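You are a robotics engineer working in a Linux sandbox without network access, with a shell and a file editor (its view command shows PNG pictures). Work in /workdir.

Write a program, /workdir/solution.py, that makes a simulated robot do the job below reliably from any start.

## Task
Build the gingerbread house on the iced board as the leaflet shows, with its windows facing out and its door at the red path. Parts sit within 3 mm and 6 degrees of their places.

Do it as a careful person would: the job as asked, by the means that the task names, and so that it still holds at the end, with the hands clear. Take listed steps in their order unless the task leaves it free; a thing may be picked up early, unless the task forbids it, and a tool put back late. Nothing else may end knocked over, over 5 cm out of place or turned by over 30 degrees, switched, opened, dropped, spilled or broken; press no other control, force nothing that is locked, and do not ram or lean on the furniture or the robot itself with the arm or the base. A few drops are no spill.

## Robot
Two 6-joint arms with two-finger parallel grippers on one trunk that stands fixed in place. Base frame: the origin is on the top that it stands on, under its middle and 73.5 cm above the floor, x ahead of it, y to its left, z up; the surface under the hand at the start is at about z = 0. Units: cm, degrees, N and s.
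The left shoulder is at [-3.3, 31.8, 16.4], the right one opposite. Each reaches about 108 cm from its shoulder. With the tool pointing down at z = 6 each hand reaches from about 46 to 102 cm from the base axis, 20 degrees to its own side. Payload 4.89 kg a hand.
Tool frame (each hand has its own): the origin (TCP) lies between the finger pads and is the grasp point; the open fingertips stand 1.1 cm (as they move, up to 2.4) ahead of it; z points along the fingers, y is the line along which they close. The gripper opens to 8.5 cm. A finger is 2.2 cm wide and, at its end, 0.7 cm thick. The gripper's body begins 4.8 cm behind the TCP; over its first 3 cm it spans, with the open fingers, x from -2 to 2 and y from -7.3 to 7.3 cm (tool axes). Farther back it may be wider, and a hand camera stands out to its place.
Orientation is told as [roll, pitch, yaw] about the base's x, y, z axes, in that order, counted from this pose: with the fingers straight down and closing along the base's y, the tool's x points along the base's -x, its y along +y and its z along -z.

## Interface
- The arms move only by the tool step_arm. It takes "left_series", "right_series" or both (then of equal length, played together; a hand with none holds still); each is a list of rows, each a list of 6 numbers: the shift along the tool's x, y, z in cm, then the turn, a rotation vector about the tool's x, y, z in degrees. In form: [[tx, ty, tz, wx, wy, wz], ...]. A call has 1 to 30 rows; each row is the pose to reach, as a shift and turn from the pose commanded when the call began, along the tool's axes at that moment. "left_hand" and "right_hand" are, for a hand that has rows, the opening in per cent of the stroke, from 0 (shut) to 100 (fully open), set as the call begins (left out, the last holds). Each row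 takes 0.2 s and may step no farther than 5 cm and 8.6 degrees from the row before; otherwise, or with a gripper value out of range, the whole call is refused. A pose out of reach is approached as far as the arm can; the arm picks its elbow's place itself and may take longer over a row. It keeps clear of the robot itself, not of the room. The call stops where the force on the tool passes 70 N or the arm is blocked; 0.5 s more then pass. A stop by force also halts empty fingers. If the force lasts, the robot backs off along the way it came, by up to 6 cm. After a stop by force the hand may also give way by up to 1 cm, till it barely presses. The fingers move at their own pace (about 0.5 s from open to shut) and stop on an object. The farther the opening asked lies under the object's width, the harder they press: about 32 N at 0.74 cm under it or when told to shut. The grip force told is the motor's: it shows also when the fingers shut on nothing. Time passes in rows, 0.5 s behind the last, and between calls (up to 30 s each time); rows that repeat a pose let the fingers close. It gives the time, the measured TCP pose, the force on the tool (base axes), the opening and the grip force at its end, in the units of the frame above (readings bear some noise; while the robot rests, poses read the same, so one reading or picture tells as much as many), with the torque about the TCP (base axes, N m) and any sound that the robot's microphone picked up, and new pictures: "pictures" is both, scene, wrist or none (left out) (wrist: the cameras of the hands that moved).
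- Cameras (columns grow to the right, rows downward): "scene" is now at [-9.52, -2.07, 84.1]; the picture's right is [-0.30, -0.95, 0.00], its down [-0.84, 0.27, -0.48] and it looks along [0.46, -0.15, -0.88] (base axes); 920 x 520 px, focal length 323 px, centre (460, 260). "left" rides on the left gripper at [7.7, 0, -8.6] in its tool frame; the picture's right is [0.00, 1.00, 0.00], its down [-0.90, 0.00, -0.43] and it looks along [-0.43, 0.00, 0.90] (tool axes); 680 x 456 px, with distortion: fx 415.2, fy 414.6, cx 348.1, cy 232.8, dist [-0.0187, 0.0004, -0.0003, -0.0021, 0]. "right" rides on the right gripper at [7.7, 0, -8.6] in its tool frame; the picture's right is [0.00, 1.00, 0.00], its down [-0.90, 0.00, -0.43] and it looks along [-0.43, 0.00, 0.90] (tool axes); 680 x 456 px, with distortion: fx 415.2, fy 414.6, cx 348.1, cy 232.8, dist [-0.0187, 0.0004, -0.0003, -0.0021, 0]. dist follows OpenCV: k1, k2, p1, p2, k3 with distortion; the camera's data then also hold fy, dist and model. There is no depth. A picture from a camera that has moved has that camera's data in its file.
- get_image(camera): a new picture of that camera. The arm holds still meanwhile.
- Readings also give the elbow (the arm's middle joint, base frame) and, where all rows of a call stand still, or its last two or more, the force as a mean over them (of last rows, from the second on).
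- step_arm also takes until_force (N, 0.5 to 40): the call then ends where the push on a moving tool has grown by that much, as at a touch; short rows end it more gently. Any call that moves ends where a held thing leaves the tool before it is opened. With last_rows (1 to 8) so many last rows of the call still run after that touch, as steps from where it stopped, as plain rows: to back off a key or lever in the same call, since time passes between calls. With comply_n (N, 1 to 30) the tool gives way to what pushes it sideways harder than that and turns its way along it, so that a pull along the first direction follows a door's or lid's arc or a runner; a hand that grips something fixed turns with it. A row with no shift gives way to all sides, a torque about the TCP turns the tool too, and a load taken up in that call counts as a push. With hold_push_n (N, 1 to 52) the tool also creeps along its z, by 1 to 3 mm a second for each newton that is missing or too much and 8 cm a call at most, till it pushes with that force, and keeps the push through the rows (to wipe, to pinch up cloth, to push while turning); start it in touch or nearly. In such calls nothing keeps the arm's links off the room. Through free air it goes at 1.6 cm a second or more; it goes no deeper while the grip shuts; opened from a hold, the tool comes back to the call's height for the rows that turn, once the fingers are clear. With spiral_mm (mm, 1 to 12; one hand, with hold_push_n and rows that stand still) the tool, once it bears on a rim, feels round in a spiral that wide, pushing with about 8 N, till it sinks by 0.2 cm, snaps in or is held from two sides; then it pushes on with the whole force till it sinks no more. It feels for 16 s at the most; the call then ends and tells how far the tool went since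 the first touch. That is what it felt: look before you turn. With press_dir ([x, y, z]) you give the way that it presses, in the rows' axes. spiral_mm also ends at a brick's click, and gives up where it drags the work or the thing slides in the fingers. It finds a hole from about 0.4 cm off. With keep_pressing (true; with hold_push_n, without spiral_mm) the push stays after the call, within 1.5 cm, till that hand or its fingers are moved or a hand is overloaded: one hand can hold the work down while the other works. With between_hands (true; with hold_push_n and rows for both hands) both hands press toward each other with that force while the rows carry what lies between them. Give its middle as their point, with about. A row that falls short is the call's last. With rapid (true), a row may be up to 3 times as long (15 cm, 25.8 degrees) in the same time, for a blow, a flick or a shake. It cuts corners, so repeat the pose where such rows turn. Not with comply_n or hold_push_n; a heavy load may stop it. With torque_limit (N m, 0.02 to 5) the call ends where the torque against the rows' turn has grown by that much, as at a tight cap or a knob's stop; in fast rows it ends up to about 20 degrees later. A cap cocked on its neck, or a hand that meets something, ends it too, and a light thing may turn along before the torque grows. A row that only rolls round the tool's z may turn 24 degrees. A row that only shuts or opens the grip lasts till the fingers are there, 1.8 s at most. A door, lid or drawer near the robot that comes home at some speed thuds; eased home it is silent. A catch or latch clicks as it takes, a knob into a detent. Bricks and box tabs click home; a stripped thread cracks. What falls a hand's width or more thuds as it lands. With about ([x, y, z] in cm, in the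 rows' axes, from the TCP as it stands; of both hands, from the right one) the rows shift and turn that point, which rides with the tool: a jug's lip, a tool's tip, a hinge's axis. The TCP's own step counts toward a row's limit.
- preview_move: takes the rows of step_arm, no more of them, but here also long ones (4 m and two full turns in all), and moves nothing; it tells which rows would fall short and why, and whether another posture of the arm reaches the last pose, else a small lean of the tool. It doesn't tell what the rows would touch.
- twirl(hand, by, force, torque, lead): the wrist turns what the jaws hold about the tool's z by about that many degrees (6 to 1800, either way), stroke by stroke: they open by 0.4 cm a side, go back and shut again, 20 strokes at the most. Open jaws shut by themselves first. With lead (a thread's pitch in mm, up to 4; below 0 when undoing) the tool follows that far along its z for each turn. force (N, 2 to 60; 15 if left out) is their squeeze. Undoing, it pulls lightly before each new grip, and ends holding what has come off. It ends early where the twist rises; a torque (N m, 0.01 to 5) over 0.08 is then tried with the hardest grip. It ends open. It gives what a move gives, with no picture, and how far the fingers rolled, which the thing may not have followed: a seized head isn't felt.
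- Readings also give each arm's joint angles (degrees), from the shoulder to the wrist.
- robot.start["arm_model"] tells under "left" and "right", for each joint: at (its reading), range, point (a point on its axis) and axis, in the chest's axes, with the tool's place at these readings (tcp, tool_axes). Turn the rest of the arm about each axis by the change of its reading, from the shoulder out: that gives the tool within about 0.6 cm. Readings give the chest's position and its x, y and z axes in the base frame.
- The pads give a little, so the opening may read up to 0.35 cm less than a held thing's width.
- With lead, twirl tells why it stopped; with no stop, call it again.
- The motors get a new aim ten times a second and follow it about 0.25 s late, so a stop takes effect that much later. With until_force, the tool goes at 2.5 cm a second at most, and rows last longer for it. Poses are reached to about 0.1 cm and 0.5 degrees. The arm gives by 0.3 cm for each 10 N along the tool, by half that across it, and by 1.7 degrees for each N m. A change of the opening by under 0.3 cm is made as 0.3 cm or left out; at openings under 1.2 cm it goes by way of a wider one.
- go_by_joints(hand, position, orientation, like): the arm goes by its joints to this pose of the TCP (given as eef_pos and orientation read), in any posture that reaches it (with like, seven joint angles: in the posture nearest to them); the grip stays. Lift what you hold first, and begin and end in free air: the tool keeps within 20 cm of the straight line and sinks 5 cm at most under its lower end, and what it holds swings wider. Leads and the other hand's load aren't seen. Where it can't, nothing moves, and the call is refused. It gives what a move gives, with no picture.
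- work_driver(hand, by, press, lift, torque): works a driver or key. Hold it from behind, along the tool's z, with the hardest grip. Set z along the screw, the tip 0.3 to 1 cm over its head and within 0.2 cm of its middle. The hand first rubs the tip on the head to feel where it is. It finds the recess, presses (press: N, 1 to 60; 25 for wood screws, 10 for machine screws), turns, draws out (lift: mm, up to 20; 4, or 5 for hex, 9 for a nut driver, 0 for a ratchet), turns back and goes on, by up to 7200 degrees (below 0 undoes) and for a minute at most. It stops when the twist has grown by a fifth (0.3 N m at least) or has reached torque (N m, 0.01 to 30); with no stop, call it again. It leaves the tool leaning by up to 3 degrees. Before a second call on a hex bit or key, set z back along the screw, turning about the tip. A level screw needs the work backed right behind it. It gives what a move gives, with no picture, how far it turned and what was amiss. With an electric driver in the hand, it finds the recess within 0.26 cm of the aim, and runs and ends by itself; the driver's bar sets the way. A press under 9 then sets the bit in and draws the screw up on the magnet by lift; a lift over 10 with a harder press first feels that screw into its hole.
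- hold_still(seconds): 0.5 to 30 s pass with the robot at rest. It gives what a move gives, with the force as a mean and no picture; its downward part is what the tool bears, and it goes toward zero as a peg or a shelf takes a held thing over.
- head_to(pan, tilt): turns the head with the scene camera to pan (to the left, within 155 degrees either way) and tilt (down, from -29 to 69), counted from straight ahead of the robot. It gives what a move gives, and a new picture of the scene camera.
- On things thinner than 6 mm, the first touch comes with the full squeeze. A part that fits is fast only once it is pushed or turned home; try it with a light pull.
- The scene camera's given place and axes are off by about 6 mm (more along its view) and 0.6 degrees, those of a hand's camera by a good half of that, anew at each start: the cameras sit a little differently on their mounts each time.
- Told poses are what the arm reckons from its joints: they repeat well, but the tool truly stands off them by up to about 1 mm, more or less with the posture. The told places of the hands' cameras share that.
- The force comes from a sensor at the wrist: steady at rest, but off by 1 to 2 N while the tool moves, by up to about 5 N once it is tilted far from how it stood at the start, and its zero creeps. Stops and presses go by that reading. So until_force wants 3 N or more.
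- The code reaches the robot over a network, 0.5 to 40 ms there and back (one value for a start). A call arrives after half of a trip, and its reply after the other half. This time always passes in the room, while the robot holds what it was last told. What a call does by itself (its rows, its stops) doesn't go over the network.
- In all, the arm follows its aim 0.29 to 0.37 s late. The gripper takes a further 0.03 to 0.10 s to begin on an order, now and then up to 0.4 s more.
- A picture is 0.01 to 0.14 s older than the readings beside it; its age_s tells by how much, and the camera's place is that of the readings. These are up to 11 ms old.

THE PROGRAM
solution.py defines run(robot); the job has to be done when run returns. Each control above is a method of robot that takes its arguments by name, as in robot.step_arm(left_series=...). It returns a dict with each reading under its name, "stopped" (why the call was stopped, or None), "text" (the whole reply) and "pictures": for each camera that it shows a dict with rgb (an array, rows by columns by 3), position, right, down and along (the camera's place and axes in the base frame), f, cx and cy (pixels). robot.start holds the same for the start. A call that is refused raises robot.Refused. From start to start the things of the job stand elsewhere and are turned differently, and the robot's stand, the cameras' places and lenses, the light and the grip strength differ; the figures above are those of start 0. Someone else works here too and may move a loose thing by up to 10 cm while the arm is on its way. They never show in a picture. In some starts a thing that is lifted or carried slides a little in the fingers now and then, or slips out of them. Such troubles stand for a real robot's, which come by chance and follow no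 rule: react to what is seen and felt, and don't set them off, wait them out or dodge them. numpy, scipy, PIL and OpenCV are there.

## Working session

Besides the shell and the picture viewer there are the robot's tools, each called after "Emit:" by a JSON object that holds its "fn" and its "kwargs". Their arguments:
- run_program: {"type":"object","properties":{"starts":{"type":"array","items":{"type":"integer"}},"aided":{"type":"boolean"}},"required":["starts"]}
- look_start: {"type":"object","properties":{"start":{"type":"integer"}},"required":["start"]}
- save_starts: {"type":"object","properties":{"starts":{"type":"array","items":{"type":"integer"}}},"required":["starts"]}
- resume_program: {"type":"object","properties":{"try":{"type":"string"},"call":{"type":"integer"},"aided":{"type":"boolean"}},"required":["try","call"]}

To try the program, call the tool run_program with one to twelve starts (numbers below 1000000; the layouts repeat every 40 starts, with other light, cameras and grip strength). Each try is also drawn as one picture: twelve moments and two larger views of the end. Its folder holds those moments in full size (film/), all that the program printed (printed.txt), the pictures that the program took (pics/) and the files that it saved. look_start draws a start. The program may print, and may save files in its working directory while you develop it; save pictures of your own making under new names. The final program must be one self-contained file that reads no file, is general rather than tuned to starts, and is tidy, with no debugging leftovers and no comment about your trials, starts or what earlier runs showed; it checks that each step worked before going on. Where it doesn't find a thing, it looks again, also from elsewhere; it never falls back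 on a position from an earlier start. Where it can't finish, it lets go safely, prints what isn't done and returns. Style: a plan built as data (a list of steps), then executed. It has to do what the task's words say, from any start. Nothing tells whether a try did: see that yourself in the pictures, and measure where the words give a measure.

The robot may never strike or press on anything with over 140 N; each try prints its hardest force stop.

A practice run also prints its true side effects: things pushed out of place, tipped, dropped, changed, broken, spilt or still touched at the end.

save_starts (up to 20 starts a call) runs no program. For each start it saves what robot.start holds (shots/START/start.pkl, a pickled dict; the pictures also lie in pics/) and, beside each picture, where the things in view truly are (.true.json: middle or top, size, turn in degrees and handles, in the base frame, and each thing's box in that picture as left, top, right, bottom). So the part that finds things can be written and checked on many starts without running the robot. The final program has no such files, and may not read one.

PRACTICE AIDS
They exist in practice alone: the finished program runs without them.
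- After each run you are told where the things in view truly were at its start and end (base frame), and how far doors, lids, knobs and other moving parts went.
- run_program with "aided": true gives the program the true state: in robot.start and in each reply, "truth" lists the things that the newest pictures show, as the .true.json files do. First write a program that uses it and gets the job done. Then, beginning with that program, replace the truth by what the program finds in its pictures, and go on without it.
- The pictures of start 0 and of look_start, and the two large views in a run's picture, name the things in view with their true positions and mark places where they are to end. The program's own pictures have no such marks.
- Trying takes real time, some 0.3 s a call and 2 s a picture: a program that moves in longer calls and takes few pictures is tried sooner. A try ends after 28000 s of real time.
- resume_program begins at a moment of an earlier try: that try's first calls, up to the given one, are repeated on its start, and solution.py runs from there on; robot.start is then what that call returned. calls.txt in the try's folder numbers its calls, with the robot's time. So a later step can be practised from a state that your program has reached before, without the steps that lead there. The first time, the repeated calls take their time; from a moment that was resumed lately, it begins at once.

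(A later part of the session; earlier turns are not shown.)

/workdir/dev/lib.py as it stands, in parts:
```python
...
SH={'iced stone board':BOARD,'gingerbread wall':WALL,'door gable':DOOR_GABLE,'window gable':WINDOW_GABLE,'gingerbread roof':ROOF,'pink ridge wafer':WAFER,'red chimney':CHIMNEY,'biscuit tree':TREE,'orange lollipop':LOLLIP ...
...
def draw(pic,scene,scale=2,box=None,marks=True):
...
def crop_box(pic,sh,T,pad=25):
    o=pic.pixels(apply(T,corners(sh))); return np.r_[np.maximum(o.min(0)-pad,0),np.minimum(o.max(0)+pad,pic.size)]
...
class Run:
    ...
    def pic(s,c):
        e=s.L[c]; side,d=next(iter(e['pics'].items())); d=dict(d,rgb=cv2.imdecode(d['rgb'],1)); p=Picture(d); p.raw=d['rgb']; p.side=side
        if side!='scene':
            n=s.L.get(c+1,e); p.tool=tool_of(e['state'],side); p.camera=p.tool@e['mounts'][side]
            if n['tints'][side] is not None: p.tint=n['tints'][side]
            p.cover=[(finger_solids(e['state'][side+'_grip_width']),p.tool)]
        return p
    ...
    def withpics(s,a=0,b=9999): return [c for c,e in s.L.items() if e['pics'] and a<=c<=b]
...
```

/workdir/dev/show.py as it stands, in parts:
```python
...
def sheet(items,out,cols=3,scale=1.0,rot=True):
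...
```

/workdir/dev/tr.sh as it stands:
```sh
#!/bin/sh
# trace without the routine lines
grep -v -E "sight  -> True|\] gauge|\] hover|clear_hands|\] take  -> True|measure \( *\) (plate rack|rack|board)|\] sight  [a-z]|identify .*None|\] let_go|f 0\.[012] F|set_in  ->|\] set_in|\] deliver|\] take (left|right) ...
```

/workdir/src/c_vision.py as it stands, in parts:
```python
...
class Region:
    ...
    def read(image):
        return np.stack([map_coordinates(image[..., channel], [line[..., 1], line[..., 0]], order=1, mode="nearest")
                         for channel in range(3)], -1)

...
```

```bash
cd /workdir; for r in 021_start1 022_start0 022_start3 022_start8; do echo "== $r"; dev/tr.sh $r 150 | grep -A300 "do lollipop" | grep -E "choose|fit_held|lower|NOTED|SETBACK|seek| w 2" | grep -v "touch" | cut -c1-150 | head -22; done
```

```text
== 021_start1
[254 716s] choose lollipop -> (Move(1.65 right lollipop <21.77,-30.21,1.11 h154.2 t83.5> grasp2.2<0.00,1.70,0.72 h90.0 t55.0> to lollipop<29.20,-19.50
[263 740s] . right w 2.12 f 7.6 F [0.1, -0.3, -0.1] z 2.75 
[267 754s] fit_held -> ([-0.11 0.01 -0.1 0.06 0.15 -0.34] 0.53) 
[269 761s] . right w 2.12 f 8.3 F [-0.3, 0.9, -1.2] z 6.39 
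[269 761s] lower right lollipop <29.19,-19.45,5.66 h-165.2 t0.0> [ 0. -0. 1.] .. -> 0.04 
[270 762s] . right w 2.12 f 7.8 F [0.3, 1.0, -1.2] z 6.39 
[275 769s] NOTED lollipop <29.14,-19.60,5.74 h-165.2 t1.8> lollipop (array([0.04, 0.05, 0.01]), -145.0, 0)
== 022_start0
[292 794s] choose lollipop -> (Move(2.97 right lollipop <58.65,-39.78,1.10 h-151.8 t86.8> grasp2.2<0.17,1.87,-0.47 h-34.4 t72.1> to lollipop<38.83,-35
[300 815s] . right w 2.24 f 17.0 F [0.0, -0.1, 0.1] z 3.04 
[304 834s] . right w 2.24 f 16.7 F [-1.0, -0.6, -0.5] z 3.0 
[304 834s] lower right lollipop <38.83,-35.21,1.10 h0.0 t85.0> [0. 0. 1.] .. -> -0.01 
[305 836s] . right w 2.28 f 8.3 F [-0.8, -0.6, -0.6] z 3.0 
[308 841s] choose lollipop -> (Move(1.14 right lollipop <38.83,-35.21,1.10 h0.0 t85.0> grasp2.2<0.00,1.55,0.90 h90.0 t45.0> to lollipop<32.29,-23.75,5
[315 858s] . right w 2.12 f 8.7 F [0.4, -0.4, 0.0] z 2.61 
[320 876s] fit_held -> ([-0.03 -0.02 0.05 0.63 3.81 0.14] 0.73) 
[323 884s] lower right lollipop <32.32,-23.57,5.66 h-165.3 t0.3> [-0.01 -0. 1. ] .. -> 0.72 
[326 889s] fit_held -> ([ 0.12 -0.02 -0.14 0.48 -4.31 0.24] 0.76) 
[328 897s] . right w 2.12 f 8.8 F [0.9, 0.3, 2.8] z 6.6 
[328 897s] lower right lollipop <32.32,-23.57,5.66 h-165.3 t0.3> [-0.01 -0. 1. ] .. -> 0.08 
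[329 898s] . right w 2.12 f 8.3 F [1.1, 0.4, 2.9] z 6.6 
[334 905s] NOTED lollipop <32.22,-23.54,5.78 h-165.3 t1.4> lollipop (array([-0.07, -0.05, -0.03]), -144.0, 4)
== 022_start3
[239 654s] choose lollipop -> (Move(2.42 right lollipop <56.96,-38.26,1.09 h156.7 t85.1> grasp2.2<-0.17,1.87,-0.47 h-145.6 t72.1> to lollipop<33.83,-2
[247 676s] . right w 2.24 f 16.3 F [-0.3, -0.4, 0.5] z 2.99 
[251 694s] . right w 2.24 f 16.1 F [-0.2, 0.0, 0.6] z 3.0 
[251 694s] lower right lollipop <33.83,-29.61,1.10 h0.0 t85.0> [0. 0. 1.] .. -> 0.01 
[252 695s] . right w 2.27 f 6.6 F [-0.6, 0.1, 0.1] z 3.0 
[255 700s] choose lollipop -> (Move(1.15 right lollipop <33.83,-29.61,1.10 h0.0 t85.0> grasp2.2<0.00,1.55,0.90 h90.0 t45.0> to lollipop<29.06,-18.16,5
[262 718s] . right w 2.08 f 12.7 F [0.9, 0.3, -0.4] z 2.58 
[267 735s] fit_held -> ([ 0.22 0.01 -0.33 0.28 1.19 -0.71] 0.68) 
[270 742s] lower right lollipop <29.08,-18.04,5.66 h-165.4 t0.1> [-0. 0. 1.] .. -> 0.94 
[273 747s] fit_held -> ([ 0.04 0.01 -0.05 -0.07 0.48 0.03] 0.78) 
[276 753s] lower right lollipop <29.08,-18.04,5.66 h-165.4 t0.1> [-0. 0. 1.] .. -> 0.96 
[279 758s] fit_held -> ([ 0.03 -0. -0.04 -0.01 1.13 0.07] 0.78) 
[282 765s] lower right lollipop <28.97,-18.07,5.66 h-165.4 t0.1> [-0. 0. 1.] .. -> 0.97 
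[285 769s] fit_held -> ([ 0.05 0. -0.07 -0.03 0.95 0.07] 0.82) 
[288 776s] lower right lollipop <29.20,-18.01,5.66 h-165.4 t0.1> [-0. 0. 1.] .. -> 0.98 
[291 781s] fit_held -> ([-0.01 -0. 0.03 0.06 0.86 -0.04] 0.80) 
[294 787s] lower right lollipop <29.11,-18.15,5.66 h-165.4 t0.1> [-0. 0. 1.] .. -> 0.94 
[297 792s] fit_held -> ([ 0.02 0.01 -0.04 0.13 0.51 -0.14] 0.76) 
[300 799s] lower right lollipop <29.05,-17.92,5.66 h-165.4 t0.1> [-0. 0. 1.] .. -> 0.93 
[303 804s] fit_held -> ([-0.01 0. 0.02 0.02 -0.37 -0.04] 0.76) 
[306 810s] lower right lollipop <28.84,-18.10,5.66 h-165.4 t0.1> [-0. 0. 1.] .. -> 0.95 
[309 815s] fit_held -> ([ 0. 0. -0. -0.01 -0.06 0. ] 0.75) 
== 022_start8
[302 831s] choose lollipop -> (Move(3.98 right lollipop <18.11,-46.05,1.11 h-15.1 t84.2> grasp2.2<0.83,1.59,0.34 h132.3 t73.1> to lollipop<21.91,-31.1
[311 858s] . right w 2.28 f 15.9 F [-0.1, -0.1, 2.4] z 2.68 
[315 874s] . right w 2.28 f 15.3 F [-0.4, 1.2, 0.9] z 2.66 
[315 874s] lower right lollipop <21.91,-31.19,1.10 h90.0 t85.0> [0. 0. 1.] .. -> -0.01 
[316 875s] . right w 2.31 f 8.5 F [-0.5, 0.5, 1.3] z 2.65 
[317 877s] . right w 2.41 f 1.1 F [-0.4, 0.5, 1.5] z 2.65 
[319 880s] choose lollipop -> (Move(2.91 right lollipop <21.91,-31.19,1.10 h90.0 t85.0> grasp2.2<0.00,1.82,0.52 h90.0 t65.0> to lollipop<32.74,-45.25,
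[326 897s] . right w 2.07 f 8.9 F [-0.8, -0.2, 1.7] z 2.87 
[331 914s] fit_held -> ([ 0.11 -0.01 0.02 0.23 -5.07 0.28] 0.59) 
[334 922s] lower right lollipop <32.69,-45.28,5.68 h162.7 t0.1> [0. 0. 1.] .. -> 0.87 
[337 928s] fit_held -> ([ 0.26 -0.01 -0.16 0.2 -6.59 0.5 ] 0.76) 
[340 936s] lower right lollipop <32.69,-45.28,5.68 h162.7 t0.1> [0. 0. 1.] .. -> 0.67 
[343 942s] fit_held -> ([-0.04 -0.01 0.04 0.09 0.97 -0.17] 0.76) 
[346 949s] lower right lollipop <32.57,-45.24,5.68 h162.7 t0.1> [0. 0. 1.] .. -> 0.73 
[349 954s] fit_held -> ([-0.05 -0. 0.05 -0.17 1.36 0.46] 0.76) 
[352 962s] lower right lollipop <32.80,-45.31,5.68 h162.7 t0.1> [0. 0. 1.] .. -> 0.68 
[355 967s] fit_held -> ([ 0. -0.02 0. 0.27 -0.13 0.29] 0.80) 
[357 975s] . right w 2.07 f 9.0 F [-0.6, 2.6, 5.8] z 6.64 
[357 975s] lower right lollipop <32.65,-45.39,5.68 h162.7 t0.1> [0. 0. 1.] .. -> 0.03 
[358 976s] . right w 2.07 f 0.7 F [-0.7, 2.0, 3.0] z 6.56 
[373 1021s] seek -> (<32.78,-45.35,5.85 h-92.1 t3.8> 0.48) cpu6.2
[373 1021s] NOTED lollipop <32.78,-45.35,5.85 h-92.1 t3.8> lollipop (array([ 0.03, 0.05, -0.1 ]), -161.0, 0)
```

```bash
cd /workdir; cat > dev/zoom.py <<'E'
# zoom.py name run:call ... : crops round the held (or named) part, with the model's edges after that call
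exec(open('/workdir/dev/lib.py').read())
ims=[]
for x in sys.argv[2:]:
    run,c=x.split(':'); R=Run(run); 
    for c in map(int,c.split(',')):
        p=R.pic(c); n=min(k for k in R.L if k>c and not (R.L[k]['pics'] and k==c+1 and R.L[k]['stack']==R.L[c]['stack']))
        th=[t for t in R.L[c]['things'] if sys.argv[1] in t[0]]; th=[t for t in th if t[2] in('left','right')] or th
        name,T,h=th[0]; sh=SH[name]; box=crop_box(p,sh,T,30); s=min(380/(box[2:]-box[:2]).max(),6)
        im=draw(p,[(sh,T)],s,box); ims.append((f'{run[4:]} {c} {p.side}',im))
sheet(ims,'/tmp/a.png',4,1,False)
E
cat dev/show.py; python - <<'E'
exec(open('/workdir/dev/lib.py').read())
for run,a,b in (('022_start3',262,274),('022_start8',326,338),('022_start6',306,319),('022_start0',315,327)):
    R=Run(run); print(run,[(c,list(R.L[c]['pics'])[0][0],R.L[c]['stack'][-1]) for c in R.withpics(a,b)])
E
```

```text
import pickle,sys,numpy as np
from PIL import Image, ImageDraw
def load(p):
    L=pickle.load(open(p,'rb')); out=[]
    for tag,r in L:
        for c,pic in r['pictures'].items(): out.append((tag,c,pic,r))
    return out
def sheet(items,out,cols=3,scale=1.0,rot=True):
    ims=[]
    for lab,rgb in items:
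        im=Image.fromarray(np.ascontiguousarray(rgb))
        if rot: im=im.rotate(180)
        im=im.resize((int(im.width*scale),int(im.height*scale)),Image.LANCZOS); ImageDraw.Draw(im).text((4,im.height-14),str(lab),fill=(255,255,0)); ims.append(im)
    w=max(i.width for i in ims);h=max(i.height for i in ims)
    W=Image.new('RGB',(w*cols,h*((len(ims)+cols-1)//cols)))
    for k,im in enumerate(ims): W.paste(im,((k%cols)*w,(k//cols)*h))
    W.save(out)
022_start3 [(265, 'r', 'hover'), (266, 'l', 'post_watcher'), (267, 'r', 'set_in'), (272, 'l', 'set_in'), (273, 'r', 'set_in')]
022_start8 [(329, 'r', 'hover'), (330, 'l', 'post_watcher'), (331, 'r', 'set_in'), (336, 'l', 'set_in'), (337, 'r', 'set_in')]
022_start6 [(309, 'r', 'hover'), (311, 'l', 'post_watcher'), (312, 'r', 'set_in'), (317, 'l', 'set_in'), (318, 'r', 'set_in')]
022_start0 [(318, 'r', 'hover'), (319, 'l', 'post_watcher'), (320, 'r', 'set_in'), (325, 'l', 'set_in'), (326, 'r', 'set_in')]
```

```bash
cd /workdir; python dev/zoom.py lollipop 022_start3:266,267,272,273 022_start8:330,331,336,337 022_start6:311,312 022_start0:319,320
```

```text
(no output)
```

View /tmp/a.png

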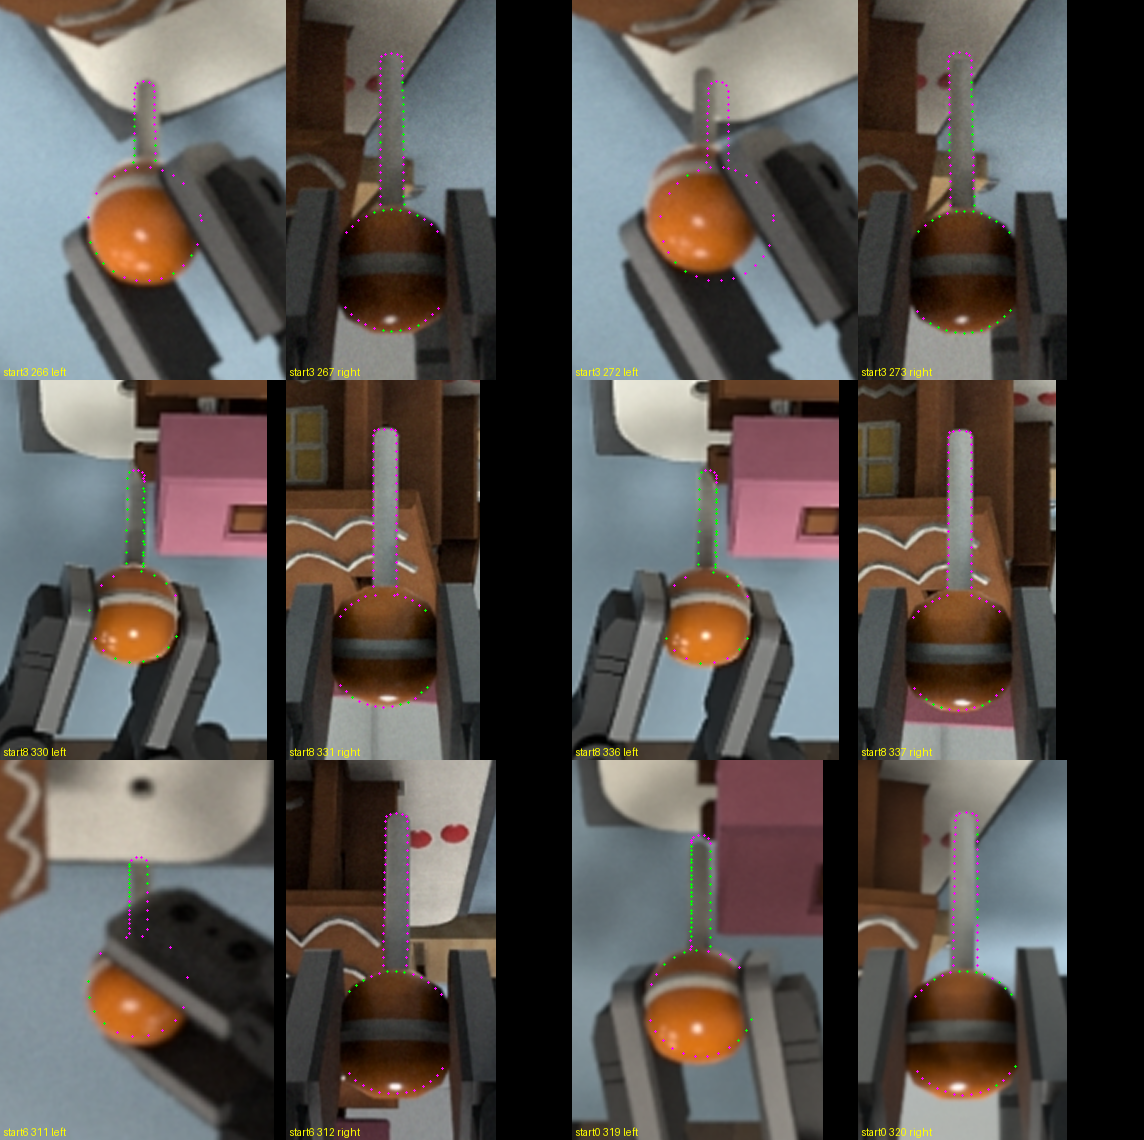

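```bash
cd /workdir; python - <<'E'
exec(open('/workdir/dev/lib.py').read())
for run,a,b in (('022_start6',200,254),):
    R=Run(run); print(run,[(c,list(R.L[c]['pics'])[0][0],R.L[c]['stack'][-1]) for c in R.withpics(a,b)])
E
python dev/zoom.py tree 022_start6:202,203,208,209,228,229,234,235,240,241,246,247
```

```text
022_start6 [(200, 'r', 'hover'), (202, 'l', 'post_watcher'), (203, 'r', 'set_in'), (208, 'l', 'set_in'), (209, 'r', 'set_in'), (214, 'r', 'let_go'), (215, 'l', 'set_in'), (216, 'r', 'set_in'), (220, 'r', 'take'), (221, 'r', 'take'), (222, 'r', 'take'), (227, 'r', 'hover'), (228, 'l', 'post_watcher'), (229, 'r', 'set_in'), (234, 'l', 'set_in'), (235, 'r', 'set_in'), (240, 'l', 'set_in'), (241, 'r', 'set_in'), (246, 'l', 'set_in'), (247, 'r', 'set_in'), (252, 'l', 'set_in'), (253, 'r', 'set_in')]
```

View /tmp/a.png

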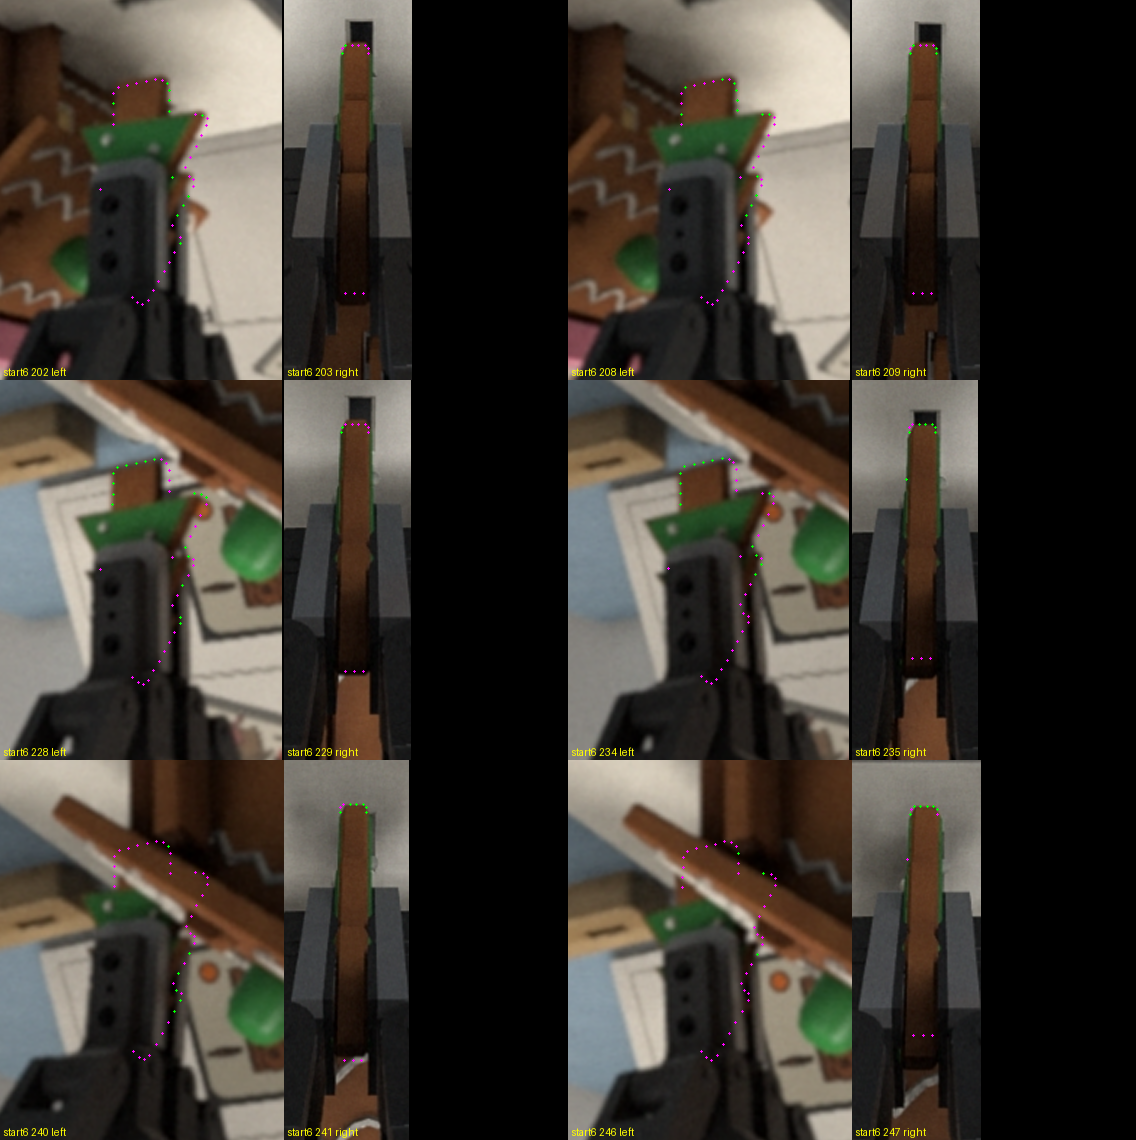

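```bash
cd /workdir && wc -l src/*.py && cat src/a_geometry.py src/b_kit.py
```

```text
   138 src/a_geometry.py
   187 src/b_kit.py
   456 src/c_vision.py
   286 src/d_motion.py
   157 src/e_plan.py
   173 src/f_site.py
   250 src/g_scout.py
   389 src/h_builder.py
  2036 total
"""Builds the gingerbread house on the iced board. Units: cm, degrees, N, s."""
from collections import Counter
from copy import copy
from dataclasses import dataclass, field, replace
from functools import partial
from itertools import chain, groupby, product

import cv2
import numpy as np
from scipy.ndimage import map_coordinates, uniform_filter1d
from scipy.spatial.transform import Rotation

# ------------------------------------------------------------------ geometry

X, Y, Z = np.eye(3)
DOWN = np.diag([-1.0, 1.0, -1.0])   # the tool's axes at orientation [0, 0, 0]


class Setback(Exception):
    """Something did not work out; the step may be tried again."""


def pose(place=(0, 0, 0), axes=np.eye(3)):
    frame = np.eye(4)
    frame[:3, :3], frame[:3, 3] = axes, place
    return frame


def shift(x=0.0, y=0.0, z=0.0):
    return pose((x, y, z))


def turn(axis, degrees=1.0):
    return pose(axes=cv2.Rodrigues(np.radians(degrees) * np.asarray(axis, float))[0])


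def inverse(frame):
    return pose(-frame[:3, :3].T @ frame[:3, 3], frame[:3, :3].T)


def apply(frame, points):
    return np.asarray(points, float) @ frame[:3, :3].T + frame[:3, 3]


def from_row(row):
    """The pose that a shift and a rotation vector stand for."""
    return shift(*row[:3]) @ turn(row[3:6])


def to_row(frame):
    return np.r_[frame[:3, 3], Rotation.from_matrix(frame[:3, :3]).as_rotvec(degrees=True)]


def apart(first, second):
    """The distance and the angle between two poses."""
    row = to_row(inverse(first) @ second)
    return np.linalg.norm(row[:3]), np.linalg.norm(row[3:])


def heading(frame):
    return np.degrees(np.arctan2(frame[1, 0], frame[0, 0]))


def unit(vectors):
    return vectors / np.maximum(np.linalg.norm(vectors, axis=-1, keepdims=True), 1e-12)


def rectangle(half_x, half_y, x=0.0, y=0.0):
    return np.array([[-1, -1], [1, -1], [1, 1], [-1, 1]]) * [half_x, half_y] + [x, y]


def ellipse(half_x, half_y, x=0.0, y=0.0, corners=16):
    angles = np.arange(corners) * 2 * np.pi / corners
    scale = 2 / (1 + np.cos(np.pi / corners))
    return np.c_[np.cos(angles), np.sin(angles)] * [half_x, half_y] * scale + [x, y]


def rounded(half_x, half_y, radius, steps=6):
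    angles = np.radians([90 * (quarter + i / steps) for quarter in range(4) for i in range(steps + 1)])
    middles = np.repeat([[1, 1], [-1, 1], [-1, -1], [1, -1]], steps + 1, axis=0)
    return middles * [half_x - radius, half_y - radius] + radius * np.c_[np.cos(angles), np.sin(angles)]


def mirrored(half):
    """An outline from its half at x >= 0."""
    return np.array(list(half) + [(-x, y) for x, y in reversed(half) if x > 0])


class Prism:
    """An outline, with any holes, drawn out along the z axis of a frame."""

    def __init__(self, colour, loops, low, high, frame=np.eye(4), sharp=True):
        self.colour, self.low, self.high, self.frame, self.sharp = colour, low, high, frame, sharp
        self.first = np.vstack(loops)
        self.side = np.vstack([np.roll(loop, -1, axis=0) - loop for loop in loops])
        least, most = np.r_[self.first.min(0), low], np.r_[self.first.max(0), high]
        self.middle, self.radius = (least + most) / 2, np.linalg.norm(most - least) / 2

    def hit(self, eye, rays):
        """How far each ray goes till it meets the solid."""
        caps = (np.array([[self.low], [self.high]]) - eye[2]) / (rays[:, 2] + 1e-12)
        near, far = np.maximum(caps.min(0), 0), caps.max(0)
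        across = np.c_[rays[:, 1] + 1e-9, -rays[:, 0]]
        offset, slant = self.first - eye[:2], across @ -self.side.T + 1e-15
        share = across @ offset.T / slant
        reach = (offset[:, 0] * self.side[:, 1] - offset[:, 1] * self.side[:, 0]) / slant
        crossing = (share >= 0) & (share < 1) & (reach > near[:, None])
        way = np.where(crossing.sum(1) % 2, near, np.where(crossing, reach, np.inf).min(1))
        return np.where(way <= far, way, np.inf)

    def edges(self, eye, spacing):
        """Points on the solid's edges, and the edges' directions there."""
        flat = np.c_[self.side, np.zeros(len(self.side))]
        foot, head = (np.c_[self.first, np.full(len(flat), z)] for z in (self.low, self.high))
        starts, spans = np.vstack([foot, head, foot]), np.vstack([flat, flat, head - foot])
        counts = np.ceil(np.linalg.norm(spans, axis=1) / spacing).astype(int)
        shares = np.concatenate([(np.arange(count) + 0.5) / count for count in counts])
        spans = np.repeat(spans, counts, axis=0)
        return np.repeat(starts, counts, axis=0) + shares[:, None] * spans, unit(spans)


class Ball:
    def __init__(self, colour, radius, place=(0, 0, 0), sharp=True):
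        self.colour, self.radius, self.sharp = colour, radius, sharp
        self.frame, self.middle = pose(place), np.zeros(3)

    def hit(self, eye, rays):
        nearest = -rays @ eye
        room = self.radius ** 2 - eye @ eye + nearest ** 2
        return np.where(room > 0, nearest - np.sqrt(np.abs(room)), np.inf)

    def edges(self, eye, spacing):
        """Points on the ball's rim as the eye sees it, and the rim's directions there."""
        toward, lean = unit(eye), self.radius / np.linalg.norm(eye)
        side = unit(np.cross(toward, [0.3, 0.5, 0.8]))
        angles = np.arange(0, 2 * np.pi, spacing / self.radius)[:, None]
        outward = np.cos(angles) * side + np.sin(angles) * np.cross(toward, side)
        return self.radius * (outward * np.sqrt(1 - lean ** 2) + toward * lean), np.cross(toward, outward)


# ------------------------------------------------------------------- the kit

# Each colour's brightness, redness and blueness: logarithms, counted from the table's.
COLOURS = {
    "table": (-0.15, 0, 0), "white": (0.2, 0.15, -0.135), "dark": (-0.95, 0.07, -0.05),
    "brown": (-0.7, 0.55, -0.51), "wood": (-0.2, 0.31, -0.36), "pink": (-0.25, 0.52, 0.04),
    "red": (-1.15, 0.85, -0.08), "green": (-0.45, -0.38, -0.66), "orange": (-0.15, 0.65, -1.0),
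    "yellow": (-0.35, 0.38, -0.95),
}
COLOUR = {name: index for index, name in enumerate(COLOURS)}

UPRIGHT = turn(X, 90)               # stands an outline on its foot, its face toward -y
SLOPE = 40.0                        # of the roof
APEX = 5.0 + 5.4 * np.tan(np.radians(SLOPE))
FLOOR = 1.4                         # height of the grooves' floor
TAB = 4.08                          # from a gable's apex to the middle of its tabs
KNOB = -0.31                        # from a roof's middle to its holes and knob, toward the eave
STICK = 4.3                         # from the lollipop's middle to its tip


@dataclass(eq=False)
class Shape:
    """What a thing looks like, and the room that it takes."""
    solids: list
    key: str                        # the colours to seek it by
    spot: tuple                     # the middle of those colours
    area: tuple                     # the least and most of them that a view from above shows
    blocks: list                    # (low corner, high corner, frame) of boxes that hold it
    period: float = 360             # it looks the same after this turn about z


def block(half_x, half_y, low, high, x=0.0, y=0.0, frame=np.eye(4)):
    return np.array([x - half_x, y - half_y, low]), np.array([x + half_x, y + half_y, high]), frame


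def plate(colour, loops, half=0.3, sharp=True):
    return Prism(colour, loops, -half, half, UPRIGHT, sharp)


def icing(colour, outline, height=0.04):
    """A picture on the face of an upright plate."""
    return Prism(colour, [outline], 0.3, 0.3 + height, UPRIGHT, sharp=False)


def window(half, x, z):
    return [icing("white", rectangle(half, half, x, z), 0.06),
            icing("yellow", rectangle(half - 0.17, half - 0.17, x, z), 0.07)]


def ribbon(points, half):
    points = np.asarray(points, float)
    along = unit(np.gradient(points, axis=0))
    return np.vstack([points + along[:, ::-1] * [half, -half], (points - along[:, ::-1] * [half, -half])[::-1]])


def slope_frame(side):
    """On a gable's slope at its tab: x down the slope, z out of it."""
    return turn(Z, 90 - 90 * side) @ shift(z=APEX) @ turn(Y, SLOPE) @ shift(x=TAB)


def wall_shape():
    outline = mirrored([(5.8, 0), (5.8, 6), (4.5, 6), (4.35, 5.7), (4.35, 2.77), (3.65, 2.77),
                        (3.65, 5.7), (3.5, 6)])
    solids = [plate("brown", [outline]), icing("white", rectangle(3.25, 0.15, 0, 1.3), 0.1),
              *window(0.97, -1.7, 3.25), *window(0.97, 1.7, 3.25)]
    return Shape(solids, "brown", (0, 0, 3), (5, 150), [block(5.8, 0.3, 0, 6)])


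def gable_shape(height, front):
    tab = apply(slope_frame(1), [(0.6, 0, 0), (0.6, 0, 0.75), (0.37, 0, 1), (-0.37, 0, 1),
                                 (-0.6, 0, 0.75), (-0.6, 0, 0)])[:, ::2]
    outline = mirrored([(3.1, 0), (3.25, 0.35), (3.25, 2.8), (3.95, 2.8), (3.95, 0.35), (4.1, 0), (5.4, 0),
                        (5.4, 5), *map(tuple, tab), (0.3, APEX - 0.25), (0.3, height - 0.2), (0.15, height)])
    trim = icing("white", ribbon([(-4.1, 5), (0, 8.5), (4.1, 5)], 0.2), 0.1)
    blocks = [block(5.4, 0.3, 0, 5), block(0.3, 0.3, 5, height)]
    for side in (1, -1):
        blocks += [block(3.5, 0.3, -4, 0, -0.55, frame=slope_frame(side)),
                   block(0.6, 0.3, 0, 1, frame=slope_frame(side))]
    return Shape([plate("brown", [outline]), trim, *front], "brown", (0, 0, 4), (5, 200), blocks)


def roof_shape():
    holes = [rectangle(0.68, 0.41, KNOB, y) for y in (-4, 4)]
    along = np.linspace(-5.45, 5.45, 25)
    wave = 0.7 * np.abs(np.sin(along * np.pi / 1.817))
    solids = [Prism("brown", [rectangle(3.4, 5.78), *holes], 0, 0.6),
              Prism("green", [ellipse(0.78, 0.78, KNOB, corners=10)], 0.6, 1.6, sharp=False),
              Ball("green", 0.74, (KNOB, 0, 1.5), sharp=False)]
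    solids += [Prism("white", [ribbon(np.c_[x + wave, along], 0.09)], 0.6, 0.74, sharp=False)
               for x in (-2.66, 0.94, 2.34)]
    blocks = [block(3.4, 5.8, 0, 0.6), block(0.8, 0.8, 0.6, 2.2, KNOB)]
    return Shape(solids, "green", (KNOB, 0, 1.5), (0.8, 9), blocks)


def wafer_shape():
    solids = [Prism("pink", [rectangle(1.1, 5.6), rectangle(0.4, 0.4, 0, 4), rectangle(0.4, 0.4, 0, -4)], 0, 1.5)]
    solids += [Ball("white", 0.22, (0, 0.8 * i, 1.5), sharp=False) for i in range(-3, 4)]
    return Shape(solids, "pink", (0, 0, 1), (6, 70), [block(1.1, 5.6, 0, 1.5)], 180)


def chimney_shape():
    solids = [Prism("red", [rectangle(1, 1)], 0, 2.6), Prism("white", [rounded(1.03, 1.03, 0.2, 2)], 2.6, 2.95)]
    return Shape(solids, "red pink", (0, 0, 1.2), (0.4, 16), [block(1, 1, 0, 3)], 90)


def tree_shape():
    crown = [(2.1, 1.35), (1.05, 3.15), (1.65, 3.15), (0.62, 4.8), (1.2, 4.8), (0, 6.6)]
    needles = mirrored([(0.92 * x, 3.4 + 0.95 * (z - 3.4)) for x, z in crown])
    solids = [plate("brown", [mirrored([(0.8, 0), (0.8, 1.35), *crown])]), plate("green", [needles], 0.33, False)]
    blocks = [block(2.1, 0.3, 1.35, 3.5), block(1.3, 0.3, 0, 6.6)]
    return Shape(solids, "green", (0, 0, 3.3), (1, 25), blocks, 180)


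def lollipop_shape():
    solids = [Ball("orange", 1.1), Prism("white", [ellipse(1.1, 1.1)], -0.17, 0.17, sharp=False),
              Prism("white", [ellipse(0.22, 0.22, corners=10)], -STICK, -1)]
    return Shape(solids, "orange", (0, 0, 0), (0.8, 12), [block(0.9, 0.9, -1, 1), block(0.25, 0.25, -STICK, -1)])


def board_shape():
    half = 0.4
    quarter = [(3.6 - half, 4 + half), (3.6 - half, 5.875), (3.6 + half, 5.875), (3.6 + half, 4 + half),
               (5.53, 4 + half), (5.53, 4 - half), (3.6 + half, 4 - half)]
    grooves = mirrored(quarter + [(x, -y) for x, y in reversed(quarter)])
    loops = [rounded(11.8, 8.3, 2), grooves, rectangle(3.6 - half, 4 - half), rectangle(0.885, half, -9, -4.5),
             rectangle(0.885, half, 9, 3), ellipse(0.29, 0.29, 8.5, -5.8, 8)]
    solids = [Prism("dark", [rectangle(12.5, 9)], 0, FLOOR, sharp=False), Prism("white", loops, 2.02, 2.08),
              Prism(None, loops, FLOOR, 2.02, sharp=False)]       # the icing's sides may be light or in shade
    solids += [Prism("red", [ellipse(0.81, 0.455, x, y)], 2.08, 2.14)
               for x, y in ((0, -5.2), (-0.3, -6.4), (0.2, -7.6))]
    return Shape(solids, "white", (0, 0, 2), (100, np.inf), [block(12.5, 9, 0, 2.1)])


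def leaflet_shape():
    lean = shift(y=-9.65) @ turn(X, -27)
    solids = [Prism("white", [rectangle(21, 0.15, 0, 0.15)], 0, 29.7, lean)]
    blocks = [block(21, 0.3, 0, 29.7, y=0.3, frame=lean), block(21, 9.65, 0, 0.4),
              block(21, 5, 0, 18, y=4.65), block(21, 7, 0, 9, y=2.65)]
    return Shape(solids, "white", tuple(apply(lean, (0, 0, 4))), (150, np.inf), blocks)


def rack_shape(outline, holes, key, spot, area):
    solids = [Prism("wood", [outline, *holes], 0.4, 1.6), Prism("wood", [outline], 0, 0.4)]
    return Shape(solids, key, spot, area, [block(*outline.max(0), 0, 1.6)])


def loaded(holder, contents):
    """The shape of a rack or the board with parts, given as (shape, pose), on it."""
    whole = replace(holder, solids=list(holder.solids), blocks=list(holder.blocks))
    for shape, place in contents:
        whole.blocks += [(low, high, place @ frame) for low, high, frame in shape.blocks]
        for solid in shape.solids:
            whole.solids.append(copy(solid))
            whole.solids[-1].frame = place @ solid.frame
    return whole


WALL, ROOF, WAFER, CHIMNEY = wall_shape(), roof_shape(), wafer_shape(), chimney_shape()
TREE, LOLLIPOP, BOARD, LEAFLET = tree_shape(), lollipop_shape(), board_shape(), leaflet_shape()
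ARCH = mirrored([(1, 0), (1, 0.68), (0.85, 0.85), (0.5, 0.97), (0, 1)])
DOOR_GABLE = gable_shape(11.0, [icing("white", ARCH * [1.42, 3.9] + [0, 0.85], 0.06),
                                icing("red", ARCH * [1.22, 3.72] + [0, 0.85], 0.07),
                                icing("white", ellipse(0.6, 0.6, 0, 6.3, 8), 0.06)])
WINDOW_GABLE = gable_shape(12.3, window(1.5, 0, 4.15))
PLATE_RACK = rack_shape(rounded(6.6, 10.5, 0.5, 2), [rectangle(6, 0.4, 0, y) for y in (-9, -3, 3, 9)],
                        "brown wood", (0, 0, 2), (15, np.inf))
TREE_RACK = rack_shape(rounded(8.9, 1.5, 0.5, 2), [rectangle(0.9, 0.37, x) for x in (0, -6.8)],
                       "green", (0, 0, 3.7), (1, 25))


def finger_solids(width):
    """The fingers as the hand's camera sees them, drawn a little large."""
    tip, pad = fingertip(width) + 0.25, width / 2
    outline = np.array([(pad - 0.05, tip), (pad + 1, tip), (pad + 1.7, tip - 0.6), (pad + 1.7, tip - 4),
                        (pad + 3.8, tip - 4.2), (8, -8), (pad - 0.05, -8)])
    knuckle = np.array([(pad + 0.1, tip - 4), (pad + 3.8, tip - 4.2), (8, -8), (0, -8), (0, -5),
                        (min(pad, 1.5), -5)])
    sideways = pose(axes=np.c_[Y, Z, X])
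    return [Prism(None, [loop * [side, 1]], -half, half, sideways)
            for side in (1, -1) for loop, half in ((outline, 1.3), (knuckle, 2.0))]


def fingertip(width):
    """How far the fingertips stand ahead of the TCP at this opening."""
    return np.interp(width, [0, 2.1, 4.2, 6.4, 8.5], [2.45, 2.45, 2.25, 1.85, 1.15])
```

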